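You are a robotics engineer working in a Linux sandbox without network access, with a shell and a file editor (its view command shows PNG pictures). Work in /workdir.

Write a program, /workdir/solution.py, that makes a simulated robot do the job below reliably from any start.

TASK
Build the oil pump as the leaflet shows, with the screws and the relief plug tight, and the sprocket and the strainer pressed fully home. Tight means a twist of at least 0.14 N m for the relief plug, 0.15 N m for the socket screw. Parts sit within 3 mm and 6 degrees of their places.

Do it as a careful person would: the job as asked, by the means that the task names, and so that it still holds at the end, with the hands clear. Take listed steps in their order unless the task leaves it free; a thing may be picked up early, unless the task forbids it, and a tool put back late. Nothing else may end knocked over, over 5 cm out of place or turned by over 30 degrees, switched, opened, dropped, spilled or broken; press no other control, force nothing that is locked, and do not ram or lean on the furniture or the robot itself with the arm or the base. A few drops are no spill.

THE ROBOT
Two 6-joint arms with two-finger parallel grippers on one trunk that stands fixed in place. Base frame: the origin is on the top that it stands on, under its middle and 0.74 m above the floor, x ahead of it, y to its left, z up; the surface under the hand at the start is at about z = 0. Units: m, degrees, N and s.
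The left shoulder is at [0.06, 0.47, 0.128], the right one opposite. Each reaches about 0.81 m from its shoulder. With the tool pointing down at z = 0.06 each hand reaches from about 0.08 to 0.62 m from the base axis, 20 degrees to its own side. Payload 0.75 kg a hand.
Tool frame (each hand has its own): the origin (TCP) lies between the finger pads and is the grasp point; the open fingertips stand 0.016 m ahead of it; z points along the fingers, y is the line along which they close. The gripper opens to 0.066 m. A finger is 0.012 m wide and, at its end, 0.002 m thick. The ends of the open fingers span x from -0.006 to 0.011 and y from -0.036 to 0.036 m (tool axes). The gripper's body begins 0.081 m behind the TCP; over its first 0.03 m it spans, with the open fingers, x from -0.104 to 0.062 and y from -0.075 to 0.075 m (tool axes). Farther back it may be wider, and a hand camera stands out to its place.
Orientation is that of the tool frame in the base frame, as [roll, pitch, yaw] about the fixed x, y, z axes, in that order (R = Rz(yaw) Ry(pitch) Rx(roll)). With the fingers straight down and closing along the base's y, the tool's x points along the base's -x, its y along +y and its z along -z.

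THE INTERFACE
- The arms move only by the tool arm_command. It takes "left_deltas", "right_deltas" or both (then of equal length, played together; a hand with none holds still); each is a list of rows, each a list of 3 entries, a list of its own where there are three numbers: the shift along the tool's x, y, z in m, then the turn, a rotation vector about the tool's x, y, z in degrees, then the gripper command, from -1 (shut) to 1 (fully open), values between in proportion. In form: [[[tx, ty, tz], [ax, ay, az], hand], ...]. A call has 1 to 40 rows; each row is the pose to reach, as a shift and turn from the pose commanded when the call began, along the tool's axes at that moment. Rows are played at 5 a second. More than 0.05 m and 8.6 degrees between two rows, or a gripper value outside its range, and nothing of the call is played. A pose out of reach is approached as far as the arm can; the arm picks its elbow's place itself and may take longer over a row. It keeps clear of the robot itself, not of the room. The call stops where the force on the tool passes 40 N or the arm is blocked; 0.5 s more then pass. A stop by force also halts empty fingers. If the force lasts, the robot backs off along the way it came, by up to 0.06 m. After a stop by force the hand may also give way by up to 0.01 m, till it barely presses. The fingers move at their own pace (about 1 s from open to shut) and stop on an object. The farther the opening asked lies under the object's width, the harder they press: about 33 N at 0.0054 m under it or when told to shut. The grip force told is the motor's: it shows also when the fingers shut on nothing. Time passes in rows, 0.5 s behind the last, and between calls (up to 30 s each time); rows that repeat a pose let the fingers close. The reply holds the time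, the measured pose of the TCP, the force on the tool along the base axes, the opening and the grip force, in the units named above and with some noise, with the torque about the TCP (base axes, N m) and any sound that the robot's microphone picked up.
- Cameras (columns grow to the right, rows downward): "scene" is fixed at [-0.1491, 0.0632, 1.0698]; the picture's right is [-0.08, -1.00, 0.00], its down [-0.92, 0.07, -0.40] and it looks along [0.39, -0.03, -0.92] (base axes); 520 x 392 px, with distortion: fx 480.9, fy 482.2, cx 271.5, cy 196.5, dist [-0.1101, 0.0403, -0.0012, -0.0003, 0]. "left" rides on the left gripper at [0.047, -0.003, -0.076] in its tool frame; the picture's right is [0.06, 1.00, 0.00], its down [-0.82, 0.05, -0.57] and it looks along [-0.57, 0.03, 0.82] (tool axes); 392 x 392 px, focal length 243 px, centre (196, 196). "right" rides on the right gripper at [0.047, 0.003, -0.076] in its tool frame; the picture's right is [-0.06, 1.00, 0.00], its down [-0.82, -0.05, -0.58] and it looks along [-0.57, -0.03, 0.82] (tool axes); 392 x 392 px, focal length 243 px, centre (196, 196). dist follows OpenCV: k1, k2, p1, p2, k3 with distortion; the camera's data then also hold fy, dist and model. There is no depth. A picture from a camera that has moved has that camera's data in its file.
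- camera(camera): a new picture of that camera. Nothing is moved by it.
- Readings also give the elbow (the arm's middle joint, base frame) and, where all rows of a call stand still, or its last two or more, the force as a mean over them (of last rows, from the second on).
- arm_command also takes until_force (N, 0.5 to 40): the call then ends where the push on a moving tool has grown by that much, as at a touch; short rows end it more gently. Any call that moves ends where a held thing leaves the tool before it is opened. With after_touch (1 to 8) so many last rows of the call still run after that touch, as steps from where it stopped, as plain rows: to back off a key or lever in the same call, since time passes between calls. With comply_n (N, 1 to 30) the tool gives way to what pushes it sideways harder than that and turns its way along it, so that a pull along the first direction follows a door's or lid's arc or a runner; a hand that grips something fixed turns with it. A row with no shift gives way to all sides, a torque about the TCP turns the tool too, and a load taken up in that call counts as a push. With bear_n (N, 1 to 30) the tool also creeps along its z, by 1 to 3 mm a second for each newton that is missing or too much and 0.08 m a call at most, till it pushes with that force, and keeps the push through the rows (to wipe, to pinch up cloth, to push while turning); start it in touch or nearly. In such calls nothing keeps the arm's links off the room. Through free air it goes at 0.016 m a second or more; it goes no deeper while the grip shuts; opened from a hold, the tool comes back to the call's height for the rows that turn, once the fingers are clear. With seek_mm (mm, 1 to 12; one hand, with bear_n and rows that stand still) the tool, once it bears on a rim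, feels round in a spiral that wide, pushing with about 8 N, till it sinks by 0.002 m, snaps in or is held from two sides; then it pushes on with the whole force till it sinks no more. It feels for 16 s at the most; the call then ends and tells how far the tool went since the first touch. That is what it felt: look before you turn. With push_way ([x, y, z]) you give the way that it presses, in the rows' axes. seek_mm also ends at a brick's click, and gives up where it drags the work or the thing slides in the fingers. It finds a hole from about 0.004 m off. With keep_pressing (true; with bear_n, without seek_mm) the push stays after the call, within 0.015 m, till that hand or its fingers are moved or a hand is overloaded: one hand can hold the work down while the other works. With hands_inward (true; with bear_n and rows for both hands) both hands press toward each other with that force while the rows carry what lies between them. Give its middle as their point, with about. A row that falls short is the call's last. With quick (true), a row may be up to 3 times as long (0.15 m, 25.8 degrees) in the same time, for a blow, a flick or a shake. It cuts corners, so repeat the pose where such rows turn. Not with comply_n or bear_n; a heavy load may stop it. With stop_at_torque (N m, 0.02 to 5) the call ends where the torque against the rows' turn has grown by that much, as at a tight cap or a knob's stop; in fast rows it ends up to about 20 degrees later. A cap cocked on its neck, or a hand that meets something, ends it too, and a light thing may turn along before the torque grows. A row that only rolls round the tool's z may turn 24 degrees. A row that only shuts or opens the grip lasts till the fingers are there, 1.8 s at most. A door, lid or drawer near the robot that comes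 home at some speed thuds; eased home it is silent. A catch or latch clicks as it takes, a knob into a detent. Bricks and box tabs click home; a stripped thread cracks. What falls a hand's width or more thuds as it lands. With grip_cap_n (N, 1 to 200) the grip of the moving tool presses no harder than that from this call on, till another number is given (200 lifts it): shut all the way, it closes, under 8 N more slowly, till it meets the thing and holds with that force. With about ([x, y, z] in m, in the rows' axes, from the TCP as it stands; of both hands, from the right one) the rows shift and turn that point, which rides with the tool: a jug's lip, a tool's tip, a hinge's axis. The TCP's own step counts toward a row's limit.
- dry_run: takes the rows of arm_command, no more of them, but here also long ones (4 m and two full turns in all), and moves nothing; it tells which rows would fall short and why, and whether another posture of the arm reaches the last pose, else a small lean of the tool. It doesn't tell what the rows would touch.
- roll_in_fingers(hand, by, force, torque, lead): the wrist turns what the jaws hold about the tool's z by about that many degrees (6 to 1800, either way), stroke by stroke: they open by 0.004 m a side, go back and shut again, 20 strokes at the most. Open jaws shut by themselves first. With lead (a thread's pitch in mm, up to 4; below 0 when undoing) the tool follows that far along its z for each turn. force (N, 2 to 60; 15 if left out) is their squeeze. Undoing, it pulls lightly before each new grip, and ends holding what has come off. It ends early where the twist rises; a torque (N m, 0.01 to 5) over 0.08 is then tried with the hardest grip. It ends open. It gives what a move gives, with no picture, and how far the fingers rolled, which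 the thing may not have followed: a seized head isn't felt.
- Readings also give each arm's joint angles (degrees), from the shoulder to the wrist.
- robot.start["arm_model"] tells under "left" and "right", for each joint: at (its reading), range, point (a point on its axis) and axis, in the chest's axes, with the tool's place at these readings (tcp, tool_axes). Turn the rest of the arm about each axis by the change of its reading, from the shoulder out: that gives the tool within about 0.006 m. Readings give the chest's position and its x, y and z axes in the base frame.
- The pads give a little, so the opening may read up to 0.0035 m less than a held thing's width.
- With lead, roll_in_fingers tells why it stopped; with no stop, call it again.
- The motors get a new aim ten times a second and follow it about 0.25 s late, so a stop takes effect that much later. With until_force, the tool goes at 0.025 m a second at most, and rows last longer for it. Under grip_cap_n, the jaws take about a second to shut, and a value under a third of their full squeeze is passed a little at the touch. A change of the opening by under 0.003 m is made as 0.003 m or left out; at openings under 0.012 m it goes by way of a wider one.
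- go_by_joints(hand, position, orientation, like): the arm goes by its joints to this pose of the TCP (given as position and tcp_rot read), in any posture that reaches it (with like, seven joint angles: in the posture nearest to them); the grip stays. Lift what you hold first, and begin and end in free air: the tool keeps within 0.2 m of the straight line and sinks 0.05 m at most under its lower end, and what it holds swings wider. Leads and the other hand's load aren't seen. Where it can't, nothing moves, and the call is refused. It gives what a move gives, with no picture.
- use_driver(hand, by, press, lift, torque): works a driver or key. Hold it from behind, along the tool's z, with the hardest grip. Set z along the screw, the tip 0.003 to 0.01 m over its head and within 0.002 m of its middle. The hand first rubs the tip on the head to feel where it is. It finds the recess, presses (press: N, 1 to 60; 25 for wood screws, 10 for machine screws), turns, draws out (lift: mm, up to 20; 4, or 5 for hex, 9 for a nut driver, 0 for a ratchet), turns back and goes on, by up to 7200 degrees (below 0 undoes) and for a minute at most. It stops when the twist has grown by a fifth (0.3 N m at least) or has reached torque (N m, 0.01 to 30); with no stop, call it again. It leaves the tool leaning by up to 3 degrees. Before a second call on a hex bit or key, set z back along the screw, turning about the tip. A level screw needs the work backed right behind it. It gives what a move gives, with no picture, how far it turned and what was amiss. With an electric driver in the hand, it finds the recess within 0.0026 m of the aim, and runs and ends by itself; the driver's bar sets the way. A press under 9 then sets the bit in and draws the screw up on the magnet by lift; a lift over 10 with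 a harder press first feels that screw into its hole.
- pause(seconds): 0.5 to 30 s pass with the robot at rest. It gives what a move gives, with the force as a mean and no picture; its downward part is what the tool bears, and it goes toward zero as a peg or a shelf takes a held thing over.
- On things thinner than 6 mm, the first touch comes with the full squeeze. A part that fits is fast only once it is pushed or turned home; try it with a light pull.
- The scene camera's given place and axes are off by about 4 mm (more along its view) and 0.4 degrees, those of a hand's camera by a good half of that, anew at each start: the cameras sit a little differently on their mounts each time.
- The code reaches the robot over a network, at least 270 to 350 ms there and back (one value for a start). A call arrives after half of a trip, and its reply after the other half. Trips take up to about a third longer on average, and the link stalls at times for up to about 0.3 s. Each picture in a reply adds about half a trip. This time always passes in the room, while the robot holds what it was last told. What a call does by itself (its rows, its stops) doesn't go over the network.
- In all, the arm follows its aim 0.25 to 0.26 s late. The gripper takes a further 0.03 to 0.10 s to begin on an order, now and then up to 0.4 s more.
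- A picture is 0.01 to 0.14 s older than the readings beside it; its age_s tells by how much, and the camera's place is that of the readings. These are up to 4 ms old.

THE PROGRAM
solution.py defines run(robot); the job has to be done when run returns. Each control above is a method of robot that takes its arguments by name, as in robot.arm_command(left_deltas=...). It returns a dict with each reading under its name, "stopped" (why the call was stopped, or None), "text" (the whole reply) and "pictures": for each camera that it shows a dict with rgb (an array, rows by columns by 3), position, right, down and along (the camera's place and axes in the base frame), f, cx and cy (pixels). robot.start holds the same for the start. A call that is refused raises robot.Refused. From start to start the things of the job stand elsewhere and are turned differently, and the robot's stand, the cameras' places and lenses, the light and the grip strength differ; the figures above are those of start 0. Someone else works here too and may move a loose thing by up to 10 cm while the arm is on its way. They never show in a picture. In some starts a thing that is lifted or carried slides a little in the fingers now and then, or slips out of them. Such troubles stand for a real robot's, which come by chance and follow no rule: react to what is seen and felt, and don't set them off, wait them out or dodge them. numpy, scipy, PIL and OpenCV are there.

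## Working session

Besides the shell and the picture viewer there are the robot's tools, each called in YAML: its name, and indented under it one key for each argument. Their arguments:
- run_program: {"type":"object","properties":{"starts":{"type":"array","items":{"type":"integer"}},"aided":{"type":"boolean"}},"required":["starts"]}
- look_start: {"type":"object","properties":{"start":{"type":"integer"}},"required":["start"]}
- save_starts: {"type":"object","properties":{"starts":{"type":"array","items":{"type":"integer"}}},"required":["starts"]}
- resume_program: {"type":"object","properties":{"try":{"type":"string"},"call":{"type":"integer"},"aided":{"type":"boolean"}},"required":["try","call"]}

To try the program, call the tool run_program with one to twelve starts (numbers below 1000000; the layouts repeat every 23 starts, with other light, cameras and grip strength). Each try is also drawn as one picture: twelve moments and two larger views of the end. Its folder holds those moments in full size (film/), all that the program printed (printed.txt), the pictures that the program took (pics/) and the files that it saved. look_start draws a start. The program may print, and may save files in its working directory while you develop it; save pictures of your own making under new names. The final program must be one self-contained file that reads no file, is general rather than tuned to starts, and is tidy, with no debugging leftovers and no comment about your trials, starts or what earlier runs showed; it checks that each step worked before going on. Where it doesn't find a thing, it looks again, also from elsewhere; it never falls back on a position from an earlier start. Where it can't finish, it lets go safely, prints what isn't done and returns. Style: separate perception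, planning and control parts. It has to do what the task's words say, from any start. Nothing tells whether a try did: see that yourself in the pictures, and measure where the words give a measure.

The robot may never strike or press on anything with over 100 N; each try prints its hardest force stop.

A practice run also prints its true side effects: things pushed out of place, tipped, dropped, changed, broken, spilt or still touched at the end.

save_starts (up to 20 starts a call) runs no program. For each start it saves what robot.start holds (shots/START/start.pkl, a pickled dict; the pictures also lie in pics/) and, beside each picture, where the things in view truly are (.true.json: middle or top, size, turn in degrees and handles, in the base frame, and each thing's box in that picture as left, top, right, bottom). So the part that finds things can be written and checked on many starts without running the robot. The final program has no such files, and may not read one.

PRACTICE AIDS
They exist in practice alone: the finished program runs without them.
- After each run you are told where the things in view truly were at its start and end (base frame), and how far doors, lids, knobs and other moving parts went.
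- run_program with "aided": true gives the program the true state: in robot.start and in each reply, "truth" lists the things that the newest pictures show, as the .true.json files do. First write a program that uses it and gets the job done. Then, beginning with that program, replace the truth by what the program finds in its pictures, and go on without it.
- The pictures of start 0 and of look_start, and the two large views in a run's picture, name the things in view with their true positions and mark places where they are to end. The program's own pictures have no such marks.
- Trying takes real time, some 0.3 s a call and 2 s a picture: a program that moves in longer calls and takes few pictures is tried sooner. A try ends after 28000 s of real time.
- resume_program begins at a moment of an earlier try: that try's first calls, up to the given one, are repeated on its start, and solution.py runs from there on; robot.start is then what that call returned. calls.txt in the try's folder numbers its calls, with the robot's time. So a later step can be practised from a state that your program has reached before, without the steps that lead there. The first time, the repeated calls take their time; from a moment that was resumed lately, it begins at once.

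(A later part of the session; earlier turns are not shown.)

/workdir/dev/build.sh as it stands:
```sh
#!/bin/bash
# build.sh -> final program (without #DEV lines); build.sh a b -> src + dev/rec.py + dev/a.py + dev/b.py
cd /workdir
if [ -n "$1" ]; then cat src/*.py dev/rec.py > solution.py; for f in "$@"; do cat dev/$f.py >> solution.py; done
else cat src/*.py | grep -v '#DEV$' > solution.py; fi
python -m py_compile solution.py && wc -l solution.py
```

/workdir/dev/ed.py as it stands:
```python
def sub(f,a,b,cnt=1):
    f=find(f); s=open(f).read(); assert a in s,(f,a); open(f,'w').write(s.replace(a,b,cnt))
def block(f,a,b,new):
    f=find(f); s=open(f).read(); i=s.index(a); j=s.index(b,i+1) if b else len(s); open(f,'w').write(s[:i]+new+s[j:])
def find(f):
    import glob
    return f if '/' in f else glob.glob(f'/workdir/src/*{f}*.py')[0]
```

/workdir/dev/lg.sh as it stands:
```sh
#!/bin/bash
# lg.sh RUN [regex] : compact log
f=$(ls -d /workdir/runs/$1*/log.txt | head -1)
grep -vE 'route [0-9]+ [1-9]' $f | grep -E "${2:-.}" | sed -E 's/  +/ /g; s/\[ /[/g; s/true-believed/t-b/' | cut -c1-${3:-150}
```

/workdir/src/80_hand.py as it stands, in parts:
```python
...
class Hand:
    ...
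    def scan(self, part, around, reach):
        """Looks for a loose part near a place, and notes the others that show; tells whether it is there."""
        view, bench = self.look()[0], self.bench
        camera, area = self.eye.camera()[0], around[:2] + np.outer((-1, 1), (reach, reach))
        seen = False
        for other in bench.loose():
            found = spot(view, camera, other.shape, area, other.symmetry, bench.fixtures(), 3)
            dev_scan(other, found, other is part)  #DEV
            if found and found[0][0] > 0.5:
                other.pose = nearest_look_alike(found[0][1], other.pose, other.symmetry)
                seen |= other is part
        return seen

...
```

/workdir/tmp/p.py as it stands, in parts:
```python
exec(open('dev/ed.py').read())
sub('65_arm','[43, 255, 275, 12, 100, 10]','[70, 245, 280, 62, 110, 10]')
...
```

View /workdir/tmp/drops7.png

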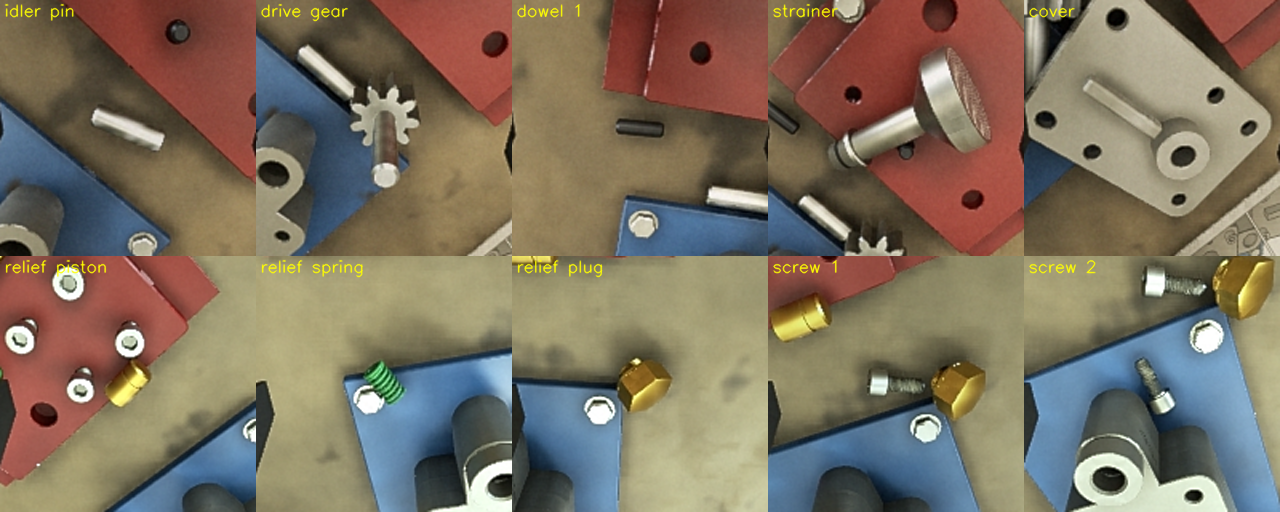

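View /workdir/tmp/drops11.png

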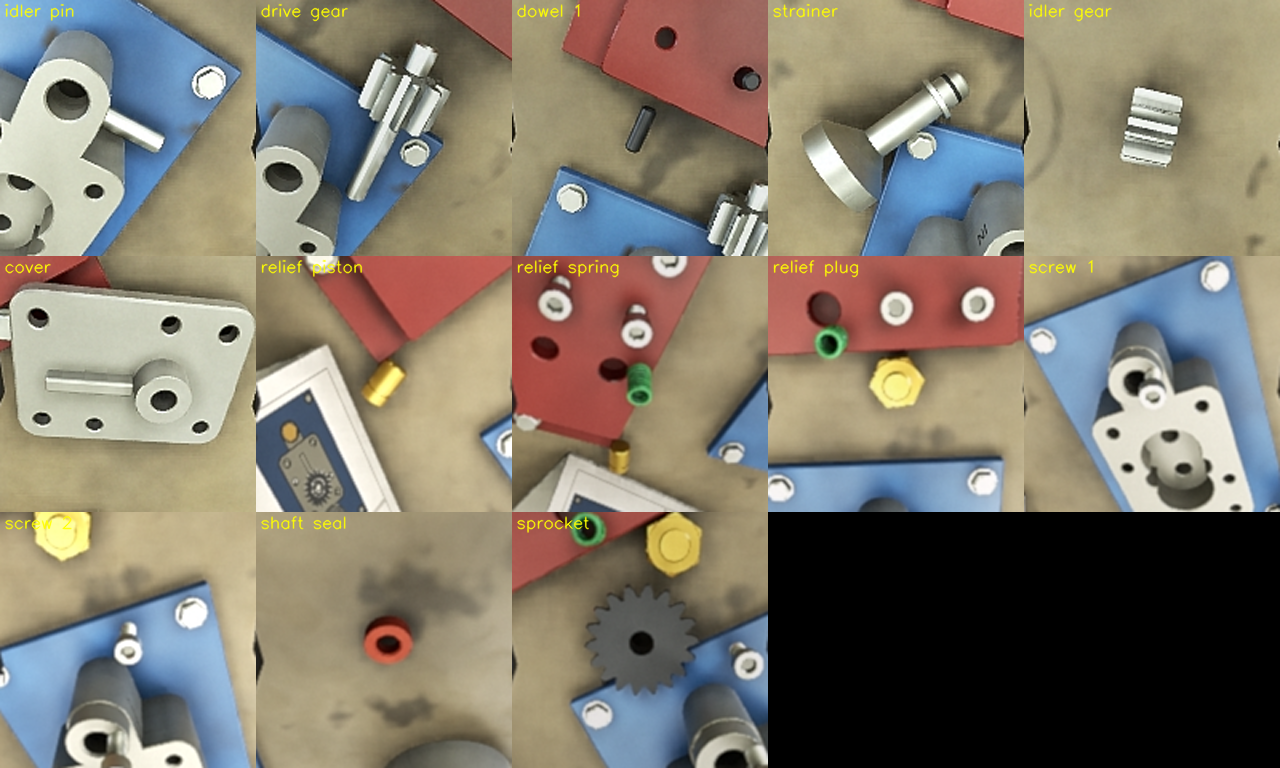

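```bash
cd /workdir && for d in runs/027* runs/037* runs/039* runs/040*; do [ -f $d/log.txt ] && echo $d $(stat -c '%w' $d/log.txt | cut -c12-19) $(stat -c '%y' $d/log.txt | cut -c12-19) $(tail -1 $d/log.txt | cut -c1-12); done; ls runs/040_start7 | head -20; nproc; free -g | head -2
```

```text
runs/027_start10 17:05:28 17:16:13
runs/027_start3 17:05:28 17:17:00
runs/027_start8 17:05:26 17:16:44
runs/037_start0 20:45:13 21:24:56 893 1819
runs/037_start1 20:45:25 20:58:14
runs/037_start2 20:45:13 20:57:23
runs/037_start4 20:45:10 21:16:59
runs/037_start5 20:45:10 20:50:04
runs/037_start6 20:45:24 20:45:32
runs/039_start1 21:43:29 22:01:40 390 1093
runs/039_start5 21:43:28 22:27:25 1137 2539
runs/040_start11 22:34:09 22:42:19 270 560
runs/040_start7 22:34:08 22:41:34 245 519
calls.txt
drops.pkl
film
film.png
log.pkl
log.txt
pics
printed.txt
rec.pkl
solution.py
2
               total        used        free      shared  buff/cache   available
Mem:               3           0           3           0           0           3
```

```bash
cd /workdir && python - <<'E'
exec(open('dev/ed.py').read())
sub('80_hand','found[0][0] > 0.5:','found[0][0] > 0.45:')
E
dev/build.sh e1
```

```text
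2080 solution.py
```

run_program:
  starts: [2,3,4,6,8,9,12,13,14,15]
  aided: true

```text
start 2: the program ran to its end; ended at 1983 s after 957 calls; force stops 6, the hardest at 44 N; side effects: op seal is still touched; picture: runs/041_start2/film.png
truly, at the start (base frame, m): idler pin middle [0.3, 0.295, 0.023], turned -90.0 degrees; drive gear middle [0.3, 0.35, 0.05], turned -90.0 degrees; idler gear middle [0.097, 0.317, 0.012], turned -60.0 degrees; relief piston middle [0.275, -0.104, 0.015], turned -90.0 degrees; relief spring middle [0.275, -0.14, 0.015], turned -90.0 degrees; pump cover middle [0.366, 0.489, 0.014], turned -73.0 degrees; shaft seal middle [0.067, -0.157, 0.005], turned -54.0 degrees; relief plug middle [0.225, -0.178, 0.019], turned -90.0 degrees; chain sprocket middle [0.252, -0.278, 0.009], turned -72.0 degrees; oil strainer middle [0.21, 0.35, 0.044], turned -90.0 degrees; socket screw middle [0.207, -0.14, 0.018], turned -90.0 degrees; socket screw middle [0.207, -0.104, 0.018], turned -90.0 degrees; socket screw middle [0.241, -0.14, 0.018], turned -90.0 degrees; socket screw middle [0.241, -0.104, 0.018], turned -90.0 degrees; hex key middle [0.307, -0.178, 0.07], turned -90.0 degrees; leaflet middle [0.499, 0.108, 0.133], turned -83.0 degrees
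truly, at the end (base frame, m): drive gear middle [0.255, 0.111, 0.06], turned -117.0 degrees; pump cover middle [0.255, 0.095, 0.066], turned -90.0 degrees; shaft seal middle [0.259, 0.407, 0.226], turned 123.0 degrees; dowel middle [0.224, 0.111, 0.053], turned -7.0 degrees; relief plug middle [0.255, 0.017, 0.068], turned -105.0 degrees; chain sprocket middle [0.252, -0.278, 0.009], turned -72.0 degrees; oil strainer middle [0.21, 0.35, 0.044], turned -90.0 degrees; socket screw middle [0.226, 0.14, 0.056], turned -27.0 degrees; socket screw middle [0.284, 0.14, 0.056], turned 99.0 degrees; socket screw middle [0.284, 0.05, 0.056], turned -38.0 degrees; socket screw middle [0.226, 0.05, 0.056], turned 163.0 degrees; hex key middle [0.307, -0.178, 0.07], turned -90.0 degrees; leaflet middle [0.499, 0.108, 0.133], turned -83.0 degrees
trouble: the fingers don't get round the screw 3
trouble: the left arm was stopped: stopped in row 10 (left hand): the force on the tool passed its limit at 44 N (the readings are from after the stop); the commanded pose is now the measured one
trouble: the left arm was stopped: stopped in row 4 (left hand): the force on the tool passed its limit at 43 N (the readings are from after the stop); the commanded pose is now the measured one
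trouble: the left arm was stopped: stopped in row 3 (left hand): the force on the tool passed its limit at 41 N (the readings are from after the stop); the commanded pose is now the measured one
trouble: the left arm was stopped: stopped in row 3 (left hand): the force on the tool passed its limit at 40 N (the readings are from after the stop); the commanded pose is now the measured one
trouble: the left arm was stopped: stopped in row 2 (left hand): the force on the tool passed its limit at 40 N (the readings are from after the stop); the commanded pose is now the measured one
trouble: the left arm was stopped: stopped in row 4 (left hand): the force on the tool passed its limit at 40 N (the readings are from after the stop); the commanded pose is now the measured one
Not done: fit the shaft seal; fit the sprocket; fit the strainer

start 3: the program ran to its end; ended at 2075 s after 986 calls; force stops 0; side effects: none; picture: runs/041_start3/film.png
truly, at the start (base frame, m): drive gear middle [0.25, 0.349, 0.05], turned -90.0 degrees; relief piston middle [0.225, -0.104, 0.015], turned -90.0 degrees; relief spring middle [0.225, -0.14, 0.015], turned -90.0 degrees; pump cover middle [0.338, 0.475, 0.014], turned -105.0 degrees; shaft seal middle [0.082, -0.259, 0.005], turned -81.0 degrees; relief plug middle [0.175, -0.178, 0.019], turned -90.0 degrees; chain sprocket middle [0.243, -0.317, 0.009], turned -93.0 degrees; oil strainer middle [0.16, 0.35, 0.044], turned -90.0 degrees; socket screw middle [0.157, -0.14, 0.018], turned -90.0 degrees; socket screw middle [0.157, -0.104, 0.018], turned -90.0 degrees; socket screw middle [0.191, -0.14, 0.018], turned -90.0 degrees; socket screw middle [0.191, -0.104, 0.018], turned -90.0 degrees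; leaflet middle [0.405, 0.022, 0.133], turned -88.0 degrees; hex key middle [0.257, -0.178, 0.07], turned -90.0 degrees
truly, at the end (base frame, m): drive gear middle [0.205, 0.111, 0.06], turned -133.0 degrees; pump cover middle [0.205, 0.095, 0.066], turned -90.0 degrees; shaft seal middle [0.205, 0.111, 0.084], turned -171.0 degrees; dowel middle [0.236, 0.079, 0.053], turned -92.0 degrees; dowel middle [0.174, 0.111, 0.053], turned 0.0 degrees; relief plug middle [0.205, 0.017, 0.068], turned -180.0 degrees; chain sprocket middle [0.243, -0.317, 0.009], turned -93.0 degrees; oil strainer middle [0.16, 0.35, 0.044], turned -90.0 degrees; socket screw middle [0.176, 0.14, 0.056], turned -45.0 degrees; socket screw middle [0.234, 0.14, 0.056], turned 179.0 degrees; socket screw middle [0.234, 0.05, 0.056], turned -52.0 degrees; socket screw middle [0.176, 0.05, 0.056], turned -174.0 degrees; hex key middle [0.257, -0.178, 0.07], turned -90.0 degrees; leaflet middle [0.405, 0.022, 0.133], turned -88.0 degrees
trouble: the sprocket can't be taken
trouble: the sprocket can't be taken
trouble: the sprocket can't be taken
trouble: the sprocket can't be taken
trouble: the sprocket can't be taken
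trouble: the sprocket can't be taken
Not done: fit the sprocket; fit the strainer

start 4: the program ran to its end; ended at 1744 s after 876 calls; force stops 0; side effects: none; picture: runs/041_start4/film.png
truly, at the start (base frame, m): idler pin middle [0.3, 0.295, 0.023], turned -90.0 degrees; drive gear middle [0.3, 0.349, 0.05], turned -90.0 degrees; relief piston middle [0.275, -0.104, 0.015], turned -90.0 degrees; relief spring middle [0.275, -0.14, 0.015], turned -90.0 degrees; pump cover middle [0.418, 0.444, 0.014], turned -73.0 degrees; shaft seal middle [0.094, -0.134, 0.005], turned -90.0 degrees; dowel middle [0.247, 0.29, 0.016], turned -90.0 degrees; relief plug middle [0.225, -0.178, 0.019], turned -90.0 degrees; chain sprocket middle [0.296, -0.305, 0.009], turned -80.0 degrees; oil strainer middle [0.21, 0.35, 0.044], turned -90.0 degrees; socket screw middle [0.207, -0.14, 0.018], turned -90.0 degrees; socket screw middle [0.207, -0.104, 0.018], turned -90.0 degrees; socket screw middle [0.241, -0.14, 0.018], turned -90.0 degrees; socket screw middle [0.241, -0.104, 0.018], turned -90.0 degrees; hex key middle [0.307, -0.178, 0.07], turned -90.0 degrees; leaflet middle [0.472, 0.058, 0.133], turned -80.0 degrees
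truly, at the end (base frame, m): drive gear middle [0.255, 0.11, 0.06], turned -120.0 degrees; pump cover middle [0.255, 0.095, 0.066], turned -89.0 degrees; shaft seal middle [0.094, -0.134, 0.005], turned -90.0 degrees; dowel middle [0.286, 0.078, 0.053], turned -115.0 degrees; relief plug middle [0.255, 0.017, 0.068], turned 105.0 degrees; chain sprocket middle [0.296, -0.305, 0.009], turned -80.0 degrees; oil strainer middle [0.21, 0.35, 0.044], turned -90.0 degrees; socket screw middle [0.226, 0.14, 0.056], turned -81.0 degrees; socket screw middle [0.284, 0.14, 0.056], turned 90.0 degrees; socket screw middle [0.286, 0.05, 0.064], turned -36.0 degrees; socket screw middle [0.226, 0.05, 0.056], turned -124.0 degrees; hex key middle [0.307, -0.178, 0.07], turned -90.0 degrees; leaflet middle [0.472, 0.058, 0.133], turned -80.0 degrees
trouble: the fingers don't get hold of the screw 4
trouble: the fingers don't get hold of the screw 4
trouble: the fingers don't get hold of the screw 4
trouble: the fingers don't get hold of the screw 4
trouble: the fingers don't get hold of the screw 4
trouble: the fingers don't get hold of the screw 4
Not done: tighten the screw 4; fit the shaft seal; fit the sprocket; fit the strainer

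start 6: the program ran to its end; ended at 2120 s after 771 calls; force stops 0; side effects: none; picture: runs/041_start6/film.png
truly, at the start (base frame, m): idler pin middle [0.3, 0.295, 0.023], turned -90.0 degrees; drive gear middle [0.3, 0.349, 0.05], turned -90.0 degrees; idler gear middle [0.189, 0.471, 0.012], turned -116.0 degrees; relief piston middle [0.275, -0.104, 0.015], turned -90.0 degrees; relief spring middle [0.275, -0.14, 0.015], turned -90.0 degrees; pump cover middle [0.294, 0.493, 0.014], turned -105.0 degrees; shaft seal middle [0.076, -0.243, 0.005], turned -107.0 degrees; dowel middle [0.247, 0.29, 0.016], turned -90.0 degrees; relief plug middle [0.225, -0.178, 0.019], turned -90.0 degrees; chain sprocket middle [0.304, -0.313, 0.009], turned -113.0 degrees; oil strainer middle [0.21, 0.35, 0.044], turned -90.0 degrees; socket screw middle [0.207, -0.14, 0.018], turned -90.0 degrees; socket screw middle [0.207, -0.104, 0.018], turned -90.0 degrees; socket screw middle [0.241, -0.14, 0.018], turned -90.0 degrees; socket screw middle [0.241, -0.104, 0.018], turned -90.0 degrees; hex key middle [0.307, -0.178, 0.07], turned -90.0 degrees
truly, at the end (base frame, m): drive gear middle [0.255, 0.111, 0.06], turned -119.0 degrees; idler gear middle [0.189, 0.471, 0.012], turned -116.0 degrees; relief piston middle [0.275, -0.104, 0.015], turned -90.0 degrees; relief spring middle [0.275, -0.14, 0.015], turned -90.0 degrees; pump cover middle [0.294, 0.493, 0.014], turned -105.0 degrees; shaft seal middle [0.076, -0.243, 0.005], turned -107.0 degrees; dowel middle [0.247, 0.29, 0.016], turned -90.0 degrees; relief plug middle [0.225, -0.178, 0.019], turned -90.0 degrees; chain sprocket middle [0.304, -0.313, 0.009], turned -113.0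 degrees; oil strainer middle [0.21, 0.35, 0.044], turned -90.0 degrees; socket screw middle [0.207, -0.14, 0.018], turned -90.0 degrees; socket screw middle [0.207, -0.104, 0.018], turned -90.0 degrees; socket screw middle [0.241, -0.14, 0.018], turned -90.0 degrees; socket screw middle [0.241, -0.104, 0.018], turned -90.0 degrees; hex key middle [0.307, -0.178, 0.07], turned -90.0 degrees; leaflet middle [0.504, 0.2, 0.133], turned -78.0 degrees
trouble: the idler gear can't be taken
trouble: the idler gear can't be taken
trouble: the idler gear can't be taken
trouble: the idler gear can't be taken
trouble: the idler gear can't be taken
trouble: the idler gear can't be taken
Not done: fit the idler gear; fit the dowel 1; fit the dowel 2; fit the relief piston; fit the relief spring; fit the relief plug; tighten the relief plug; fit the cover; fit the screw 1; fit the screw 2; fit the screw 3; fit the screw 4; tighten the screw 1; tighten the screw 2; tighten the screw 3; tighten the screw 4; fit the shaft seal; fit the sprocket; fit the strainer

start 8: the program ran to its end; ended at 1930 s after 918 calls; force stops 0; side effects: none; picture: runs/041_start8/film.png
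truly, at the start (base frame, m): idler pin middle [0.25, 0.245, 0.023], turned -90.0 degrees; drive gear middle [0.25, 0.3, 0.05], turned -90.0 degrees; idler gear middle [0.013, 0.303, 0.012], turned -94.0 degrees; relief piston middle [0.225, -0.154, 0.015], turned -90.0 degrees; relief spring middle [0.225, -0.19, 0.015], turned -90.0 degrees; pump cover middle [0.257, 0.43, 0.014], turned -87.0 degrees; shaft seal middle [0.017, -0.243, 0.005], turned -68.0 degrees; relief plug middle [0.175, -0.228, 0.019], turned -90.0 degrees; chain sprocket middle [0.069, -0.326, 0.009], turned -73.0 degrees; oil strainer middle [0.16, 0.3, 0.044], turned -90.0 degrees; hex key middle [0.257, -0.228, 0.07], turned -90.0 degrees; leaflet middle [0.416, 0.068, 0.133], turned -83.0 degrees
truly, at the end (base frame, m): drive gear middle [0.205, 0.061, 0.06], turned -119.0 degrees; pump cover middle [0.205, 0.044, 0.066], turned -90.0 degrees; relief plug middle [0.205, -0.033, 0.068], turned 137.0 degrees; chain sprocket middle [0.205, 0.061, 0.098], turned 145.0 degrees; oil strainer middle [0.205, 0.123, 0.078], turned -90.0 degrees; socket screw middle [0.176, 0.09, 0.056], turned 5.0 degrees; socket screw middle [0.234, 0.0, 0.056], turned -38.0 degrees; hex key middle [0.257, -0.228, 0.07], turned -90.0 degrees; leaflet middle [0.416, 0.068, 0.133], turned -83.0 degrees
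trouble: the right arm can't reach
trouble: the right arm can't reach
trouble: the right arm can't reach
trouble: the right arm can't reach
trouble: the right arm can't reach
The oil pump is built.

start 9: the program ran to its end; ended at 1558 s after 653 calls; force stops 0; side effects: none; picture: runs/041_start9/film.png
truly, at the start (base frame, m): idler pin middle [0.3, 0.295, 0.023], turned -90.0 degrees; drive gear middle [0.3, 0.349, 0.05], turned -90.0 degrees; idler gear middle [0.195, 0.49, 0.012], turned -65.0 degrees; relief piston middle [0.275, -0.104, 0.015], turned -90.0 degrees; relief spring middle [0.275, -0.14, 0.015], turned -90.0 degrees; pump cover middle [0.373, 0.47, 0.014], turned -86.0 degrees; shaft seal middle [0.229, -0.233, 0.005], turned -94.0 degrees; relief plug middle [0.225, -0.178, 0.019], turned -90.0 degrees; chain sprocket middle [0.292, -0.307, 0.009], turned -117.0 degrees; oil strainer middle [0.21, 0.35, 0.044], turned -90.0 degrees; socket screw middle [0.207, -0.14, 0.018], turned -90.0 degrees; socket screw middle [0.207, -0.104, 0.018], turned -90.0 degrees; socket screw middle [0.241, -0.14, 0.018], turned -90.0 degrees; socket screw middle [0.241, -0.104, 0.018], turned -90.0 degrees; hex key middle [0.307, -0.178, 0.07], turned -90.0 degrees; leaflet middle [0.469, 0.099, 0.133], turned -83.0 degrees
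truly, at the end (base frame, m): drive gear middle [0.255, 0.111, 0.06], turned -119.0 degrees; idler gear middle [0.254, 0.079, 0.04], turned -142.0 degrees; pump cover middle [0.353, 0.352, 0.023], turned -108.0 degrees; shaft seal middle [0.229, -0.233, 0.005], turned -94.0 degrees; relief plug middle [0.255, 0.017, 0.068], turned 107.0 degrees; chain sprocket middle [0.292, -0.307, 0.009], turned -117.0 degrees; oil strainer middle [0.21, 0.35, 0.044], turned -90.0 degrees; socket screw middle [0.207, -0.14, 0.018], turned -90.0 degrees; socket screw middle [0.207, -0.104, 0.018], turned -90.0 degrees; socket screw middle [0.241, -0.14, 0.018], turned -90.0 degrees; socket screw middle [0.241, -0.104, 0.018], turned -90.0 degrees; hex key middle [0.307, -0.178, 0.07], turned -90.0 degrees; leaflet middle [0.484, 0.093, 0.133], turned -87.0 degrees
trouble: the left arm was stopped: stopped in row 15 (left hand): the held thing left the tool; the commanded pose is now the measured one
trouble: the cover is nowhere to be seen
trouble: the cover is nowhere to be seen
trouble: the cover is nowhere to be seen
trouble: the cover is nowhere to be seen
trouble: the cover is nowhere to be seen
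Not done: fit the cover; fit the screw 1; fit the screw 2; fit the screw 3; fit the screw 4; tighten the screw 1; tighten the screw 2; tighten the screw 3; tighten the screw 4; fit the shaft seal; fit the sprocket; fit the strainer

start 12: the program ran to its end; ended at 1772 s after 890 calls; force stops 0; side effects: none; picture: runs/041_start12/film.png
truly, at the start (base frame, m): idler pin middle [0.3, 0.295, 0.023], turned -90.0 degrees; drive gear middle [0.3, 0.349, 0.05], turned -90.0 degrees; idler gear middle [0.3, 0.475, 0.012], turned -99.0 degrees; relief piston middle [0.275, -0.104, 0.015], turned -90.0 degrees; relief spring middle [0.275, -0.14, 0.015], turned -90.0 degrees; pump cover middle [0.404, 0.431, 0.014], turned -122.0 degrees; shaft seal middle [0.111, -0.249, 0.005], turned -117.0 degrees; relief plug middle [0.225, -0.178, 0.019], turned -90.0 degrees; chain sprocket middle [0.249, -0.29, 0.009], turned -113.0 degrees; oil strainer middle [0.21, 0.35, 0.044], turned -90.0 degrees; socket screw middle [0.207, -0.14, 0.018], turned -90.0 degrees; socket screw middle [0.207, -0.104, 0.018], turned -90.0 degrees; socket screw middle [0.241, -0.14, 0.018], turned -90.0 degrees; socket screw middle [0.241, -0.104, 0.018], turned -90.0 degrees; hex key middle [0.307, -0.178, 0.07], turned -90.0 degrees; leaflet middle [0.528, 0.099, 0.133], turned -104.0 degrees
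truly, at the end (base frame, m): drive gear middle [0.255, 0.111, 0.06], turned -119.0 degrees; pump cover middle [0.255, 0.095, 0.066], turned -90.0 degrees; relief plug middle [0.255, 0.017, 0.068], turned -150.0 degrees; chain sprocket middle [0.255, 0.111, 0.098], turned -150.0 degrees; oil strainer middle [0.255, 0.173, 0.078], turned -119.0 degrees; socket screw middle [0.226, 0.14, 0.056], turned -33.0 degrees; socket screw middle [0.284, 0.05, 0.056], turned -98.0 degrees; socket screw middle [0.226, 0.05, 0.056], turned -160.0 degrees; hex key middle [0.307, -0.178, 0.07], turned -90.0 degrees; leaflet middle [0.528, 0.099, 0.133], turned -104.0 degrees
The oil pump is built.

start 13: the program ran to its end; ended at 234 s after 98 calls; force stops 0; side effects: none; picture: runs/041_start13/film.png
truly, at the start (base frame, m): idler gear middle [0.062, 0.328, 0.012], turned -116.0 degrees; relief piston middle [0.275, -0.104, 0.015], turned -90.0 degrees; relief spring middle [0.275, -0.14, 0.015], turned -90.0 degrees; pump cover middle [0.274, 0.481, 0.014], turned -95.0 degrees; shaft seal middle [0.117, -0.217, 0.005], turned -101.0 degrees; relief plug middle [0.225, -0.178, 0.019], turned -90.0 degrees; chain sprocket middle [0.372, -0.307, 0.009], turned -85.0 degrees; oil strainer middle [0.21, 0.35, 0.044], turned -90.0 degrees; socket screw middle [0.207, -0.14, 0.018], turned -90.0 degrees; socket screw middle [0.207, -0.104, 0.018], turned -90.0 degrees; socket screw middle [0.241, -0.14, 0.018], turned -90.0 degrees; socket screw middle [0.241, -0.104, 0.018], turned -90.0 degrees; hex key middle [0.307, -0.178, 0.07], turned -90.0 degrees; leaflet middle [0.534, 0.052, 0.133], turned -81.0 degrees
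truly, at the end (base frame, m): idler pin middle [0.283, 0.294, 0.021], turned -87.0 degrees; drive gear middle [0.3, 0.349, 0.05], turned -90.0 degrees; idler gear middle [0.062, 0.328, 0.012], turned -116.0 degrees; relief piston middle [0.275, -0.104, 0.015], turned -90.0 degrees; relief spring middle [0.275, -0.14, 0.015], turned -90.0 degrees; pump cover middle [0.274, 0.481, 0.014], turned -95.0 degrees; shaft seal middle [0.117, -0.217, 0.005], turned -101.0 degrees; dowel middle [0.247, 0.29, 0.016], turned -90.0 degrees; dowel middle [0.207, 0.29, 0.016], turned -90.0 degrees; relief plug middle [0.225, -0.178, 0.019], turned -90.0 degrees; chain sprocket middle [0.372, -0.307, 0.009], turned -85.0 degrees; oil strainer middle [0.21, 0.35, 0.044], turned -90.0 degrees; socket screw middle [0.207, -0.14, 0.018], turned -90.0 degrees; socket screw middle [0.207, -0.104, 0.018], turned -90.0 degrees; socket screw middle [0.241, -0.14, 0.018], turned -90.0 degrees; socket screw middle [0.241, -0.104, 0.018], turned -90.0 degrees
trouble: the left arm was stopped: stopped in row 5 (left hand): the held thing left the tool; the commanded pose is now the measured one
trouble: the left arm was stopped: a pose is out of its reach
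trouble: the left arm was stopped: a pose is out of its reach
trouble: the left arm was stopped: a pose is out of its reach
trouble: the left arm was stopped: a pose is out of its reach
trouble: the left arm was stopped: a pose is out of its reach
Not done: fit the idler pin; fit the drive gear; fit the idler gear; fit the dowel 1; fit the dowel 2; fit the relief piston; fit the relief spring; fit the relief plug; tighten the relief plug; fit the cover; fit the screw 1; fit the screw 2; fit the screw 3; fit the screw 4; tighten the screw 1; tighten the screw 2; tighten the screw 3; tighten the screw 4; fit the shaft seal; fit the sprocket; fit the strainer

start 14: the program ran to its end; ended at 1981 s after 910 calls; force stops 0; side effects: none; picture: runs/041_start14/film.png
truly, at the start (base frame, m): idler pin middle [0.3, 0.295, 0.023], turned -90.0 degrees; drive gear middle [0.3, 0.349, 0.05], turned -90.0 degrees; idler gear middle [0.204, 0.437, 0.012], turned -129.0 degrees; relief piston middle [0.275, -0.104, 0.015], turned -90.0 degrees; relief spring middle [0.275, -0.14, 0.015], turned -90.0 degrees; pump cover middle [0.335, 0.472, 0.014], turned -87.0 degrees; shaft seal middle [0.224, -0.269, 0.005], turned -125.0 degrees; relief plug middle [0.225, -0.178, 0.019], turned -90.0 degrees; chain sprocket middle [0.32, -0.284, 0.009], turned -73.0 degrees; oil strainer middle [0.21, 0.35, 0.044], turned -90.0 degrees; socket screw middle [0.207, -0.14, 0.018], turned -90.0 degrees; socket screw middle [0.207, -0.104, 0.018], turned -90.0 degrees; socket screw middle [0.241, -0.14, 0.018], turned -90.0 degrees; socket screw middle [0.241, -0.104, 0.018], turned -90.0 degrees; hex key middle [0.307, -0.178, 0.07], turned -90.0 degrees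; leaflet middle [0.522, 0.026, 0.133], turned -86.0 degrees
truly, at the end (base frame, m): drive gear middle [0.255, 0.111, 0.06], turned -121.0 degrees; pump cover middle [0.255, 0.095, 0.066], turned -89.0 degrees; shaft seal middle [0.255, 0.111, 0.084], turned 25.0 degrees; relief plug middle [0.255, 0.017, 0.068], turned -82.0 degrees; chain sprocket middle [0.081, -0.112, 0.009], turned -80.0 degrees; oil strainer middle [0.21, 0.35, 0.044], turned -90.0 degrees; socket screw middle [0.226, 0.14, 0.056], turned -145.0 degrees; socket screw middle [0.284, 0.14, 0.056], turned 21.0 degrees; socket screw middle [0.284, 0.05, 0.056], turned -21.0 degrees; socket screw middle [0.226, 0.05, 0.056], turned 88.0 degrees; hex key middle [0.307, -0.178, 0.07], turned -90.0 degrees
trouble: the right arm can't reach
trouble: the right arm can't reach
trouble: the sprocket can't be taken
trouble: the sprocket can't be taken
trouble: the sprocket can't be taken
trouble: the sprocket can't be taken
Not done: fit the sprocket; fit the strainer

start 15: the program ran to its end; ended at 1948 s after 938 calls; force stops 0; side effects: none; picture: runs/041_start15/film.png
truly, at the start (base frame, m): idler pin middle [0.25, 0.245, 0.023], turned -90.0 degrees; drive gear middle [0.25, 0.299, 0.05], turned -90.0 degrees; idler gear middle [0.051, 0.302, 0.012], turned -69.0 degrees; relief piston middle [0.225, -0.154, 0.015], turned -90.0 degrees; relief spring middle [0.225, -0.19, 0.015], turned -90.0 degrees; pump cover middle [0.283, 0.41, 0.014], turned -88.0 degrees; shaft seal middle [0.106, -0.321, 0.005], turned -76.0 degrees; relief plug middle [0.175, -0.228, 0.019], turned -90.0 degrees; chain sprocket middle [0.21, -0.361, 0.009], turned -95.0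 degrees; oil strainer middle [0.16, 0.3, 0.044], turned -90.0 degrees; socket screw middle [0.157, -0.19, 0.018], turned -90.0 degrees; socket screw middle [0.157, -0.154, 0.018], turned -90.0 degrees; socket screw middle [0.191, -0.19, 0.018], turned -90.0 degrees; socket screw middle [0.191, -0.154, 0.018], turned -90.0 degrees; hex key middle [0.257, -0.228, 0.07], turned -90.0 degrees
truly, at the end (base frame, m): drive gear middle [0.205, 0.06, 0.06], turned -121.0 degrees; pump cover middle [0.205, 0.044, 0.066], turned -90.0 degrees; shaft seal middle [0.07, -0.103, 0.005], turned -165.0 degrees; dowel middle [0.236, 0.029, 0.053], turned -91.0 degrees; relief plug middle [0.205, -0.033, 0.068], turned -166.0 degrees; chain sprocket middle [0.21, -0.361, 0.009], turned -95.0 degrees; oil strainer middle [0.16, 0.3, 0.044], turned -90.0 degrees; socket screw middle [0.234, 0.09, 0.056], turned -19.0 degrees; socket screw middle [0.234, 0.0, 0.056], turned -91.0 degrees; socket screw middle [0.176, 0.0, 0.056], turned -122.0 degrees; hex key middle [0.257, -0.228, 0.07], turned -90.0 degrees; leaflet middle [0.405, 0.043, 0.133], turned -92.0 degrees
trouble: the idler gear is nowhere to be seen
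trouble: the right arm can't reach
trouble: the right arm can't reach
trouble: the right arm can't reach
trouble: the right arm can't reach
trouble: the right arm can't reach
trouble: the left arm can't reach
Not done: fit the shaft seal; fit the sprocket; fit the strainer
```

```bash
cd /workdir
dev/lg.sh 041_start2 . 170 | awk '$1>=918' | head -50
```

```text
 918 1912 line_up 5 [-2.77 0.31 -7.33 0.59 0.04 0.3 ]
 919 1914 tips 6 [2.7 -1.56 14.14 -1.38 -0.67 0.15] F [-0.3 3.2 29.5] False
 920 1916 tips 14 [2.72 -1.38 13.98 -1.27 -0.87 0.12] F [-2.8 5.9 34.5] False
 921 1918 ! left {} stopped in row 3 (left hand): the force on the tool passed its limit at 40 N (the readings are from after the stop); the commanded pose is now the mea
 922 1919 TROUBLE the left arm was stopped: stopped in row 3 (left hand): the force on the tool passed its limit at 40 N (the readings are from after the stop); the comma
 925 1924 look#136 (0.83, 805) [-0.16 0.14 0.09 0.07 0.08 -0.01] 
 925 1924 measured shaft seal [(0.0, 0.0), (0.0, 4.0), (0.0, 8.0), (0.0, 12.0), (0.0, 16.0), (0.0, 20.0), (0.0, 24.0), (0.0, 28.0)] t-b [2.99 7.01 85.1 ] yaw 127.0 (164.7
 928 1928 look#137 (0.74, 520) [0.05 0.1 -0. -0.03 -0.07 -0.01] 
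 934 1940 line_up 5 [-2.87 0.35 -7.02 0.68 0.07 0.03]
 935 1942 tips 6 [2.81 -0.85 13.86 -1.26 -0.66 -0.07] F [-1.8 3.2 32.1] False
 936 1944 tips 14 [2.81 -0.65 13.67 -1.24 -0.77 -0.1 ] F [-1.8 5.4 38. ] False
 937 1945 ! left {} stopped in row 2 (left hand): the force on the tool passed its limit at 40 N (the readings are from after the stop); the commanded pose is now the mea
 938 1946 TROUBLE the left arm was stopped: stopped in row 2 (left hand): the force on the tool passed its limit at 40 N (the readings are from after the stop); the comma
 941 1951 look#138 (0.81, 783) [-0.21 0.03 0.01 0.08 0.05 -0.01] 
 941 1951 measured shaft seal [(0.0, 0.0), (0.0, 4.0), (0.0, 8.0), (0.0, 12.0), (0.0, 16.0), (0.0, 20.0), (0.0, 24.0), (0.0, 28.0)] t-b [1.99 5.01 86.1 ] yaw 128.0 (164.7
 944 1955 look#139 (0.73, 524) [0.17 -0.29 0.01 -0.07 -0.05 0.04] 
 950 1967 line_up 5 [-2.65 0.62 -6.99 0.44 0.28 0.23]
 951 1970 tips 6 [2.71 -1.5 14. -1.3 -0.81 -0.06] F [-0.5 2.4 30.5] False
 952 1971 tips 14 [2.61 -1.5 13.91 -1.37 -0.94 -0.06] F [-0.8 3.1 38. ] False
 953 1973 ! left {} stopped in row 4 (left hand): the force on the tool passed its limit at 40 N (the readings are from after the stop); the commanded pose is now the mea
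 954 1974 TROUBLE the left arm was stopped: stopped in row 4 (left hand): the force on the tool passed its limit at 40 N (the readings are from after the stop); the comma
 957 1982 END
```

```bash
cd /workdir && dev/lg.sh 041_start2 . 175 | awk '$1>=846 && $1<=893'
```

```text
 850 1786 off its aim [-0.14 0.94 -1.55 -0.02 0.74 0.05]
 852 1788 look#124 (0.87, 458) [-0.06 -0.45 0.12 0.02 0.03 -0.04] t-b [-1.13 -0.09 0.15] yaw 111.0 (164.5) tilt 0 z [0.13, 0.139]
 852 1788 grasp#125 0.82 14 [-0.65 -0.05 0.13 -0.03 0.11 -0. ]
 854 1791 look#126 (0.85, 439) [0.09 -0.26 -0.01 0.02 0.01 0. ] t-b [0.2 0.12 -0.28] yaw 111.0 (165.2) tilt 0 z [0.109, 0.118]
 854 1791 grasp#127 0.94 16 [-0.12 -0.04 0.29 -0.03 0.09 -0. ]
 855 1793 line_up 1 [-0.29 0.14 0. -0.11 -0.06 -0.69]
 856 1796 dipped 106.0 [1.23 0.12 -2.35 -0.23 0.07 0.57] F [2.5 11.2 7.4] open 22.9
 857 1799 lowered 79.4 [2.09 1. 22.86 1.53 -1.15 0.15] F [-4.9 -13.8 10.7] open 22.9
 858 1801 pressed 4 79.4 [2.05 1.11 22.71 1.6 -1. 0.11] F [-3.7 -13.2 20.2] open 22.9
 859 1803 pressed 8 79.4 [2.15 1.11 22.3 1.6 -0.99 0.12] F [-3.5 -7.8 21.4] open 22.9
 860 1805 pressed 13 79.4 [2.35 1.35 20.6 1.49 -0.95 -0.01] F [-4.2 -16.2 23.5] open 22.9
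 861 1807 pressed 18 79.4 [2.3 1.52 16.43 1.46 -0.79 -0.07] F [-3.8 -13.4 24.6] open 22.9
 862 1809 pressed 22 79.4 [2.49 1.52 15.32 1.43 -0.78 -0.06] F [-3.3 -12.4 28.3] open 22.9
 866 1815 look#128 (0.8, 467) [-0.03 0.2 -0.14 -0.04 0.01 0.01] 
 866 1815 measured shaft seal [(0.3, 2.2), (0.33, 6.5), (0.47, 10.0), (0.57, 13.5), (0.57, 16.9), (0.83, 18.7), (0.9, 20.1), (0.67, 22.0)] t-b [-0.21 0.39 1.98] yaw 112.0 (164
 871 1829 look#129 (0.77, 644) [-0.11 -0.14 0.06 -0.05 -0.05 0.07] 
 872 1832 line_up 0 [-0.23 -0.22 0. 0.01 -0.07 0.16]
 873 1835 ! left {} stopped in row 10 (left hand): the force on the tool passed its limit at 44 N (the readings are from after the stop); the commanded pose is now the measure
 874 1836 TROUBLE the left arm was stopped: stopped in row 10 (left hand): the force on the tool passed its limit at 44 N (the readings are from after the stop); the commanded
 877 1841 look#130 (0.86, 838) [-0.04 0.19 -0.18 0.03 -0.01 -0.01] 
 877 1841 measured shaft seal [(0.07, 0.1), (0.1, 4.2), (0.2, 12.7), (0.3, 15.5), (0.33, 17.8), (0.33, 20.1), (0.33, 21.7), (0.4, 24.3)] t-b [0.18 1.3 -2.16] yaw 120.0 (164.7)
 880 1845 look#131 (0.72, 520) [0.01 0.08 0.2 -0.01 -0.03 -0.01] 
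 881 1848 off its aim [0.25 -1.29 -0.46 0.02 0.39 0.24]
 887 1859 line_up 5 [-0.42 2.86 -10.47 0.79 0.14 0.89]
 888 1861 tips 6 [0.79 -3.7 17.49 -1.62 -0.84 -0.55] F [-2.4 3.4 34.4] False
 889 1863 ! left {} stopped in row 4 (left hand): the force on the tool passed its limit at 43 N (the readings are from after the stop); the commanded pose is now the measured
 890 1864 TROUBLE the left arm was stopped: stopped in row 4 (left hand): the force on the tool passed its limit at 43 N (the readings are from after the stop); the commanded 
 893 1868 look#132 (0.82, 796) [0.12 0. -0.12 0.01 0.01 -0.02] 
 893 1868 measured shaft seal [(0.0, 0.0), (0.0, 4.0), (0.0, 8.0), (0.0, 12.0), (0.0, 16.0), (0.0, 20.0), (0.0, 24.0), (0.0, 28.0)] t-b [0.99 3.01 88.1 ] yaw 123.0 (164.7) til
```

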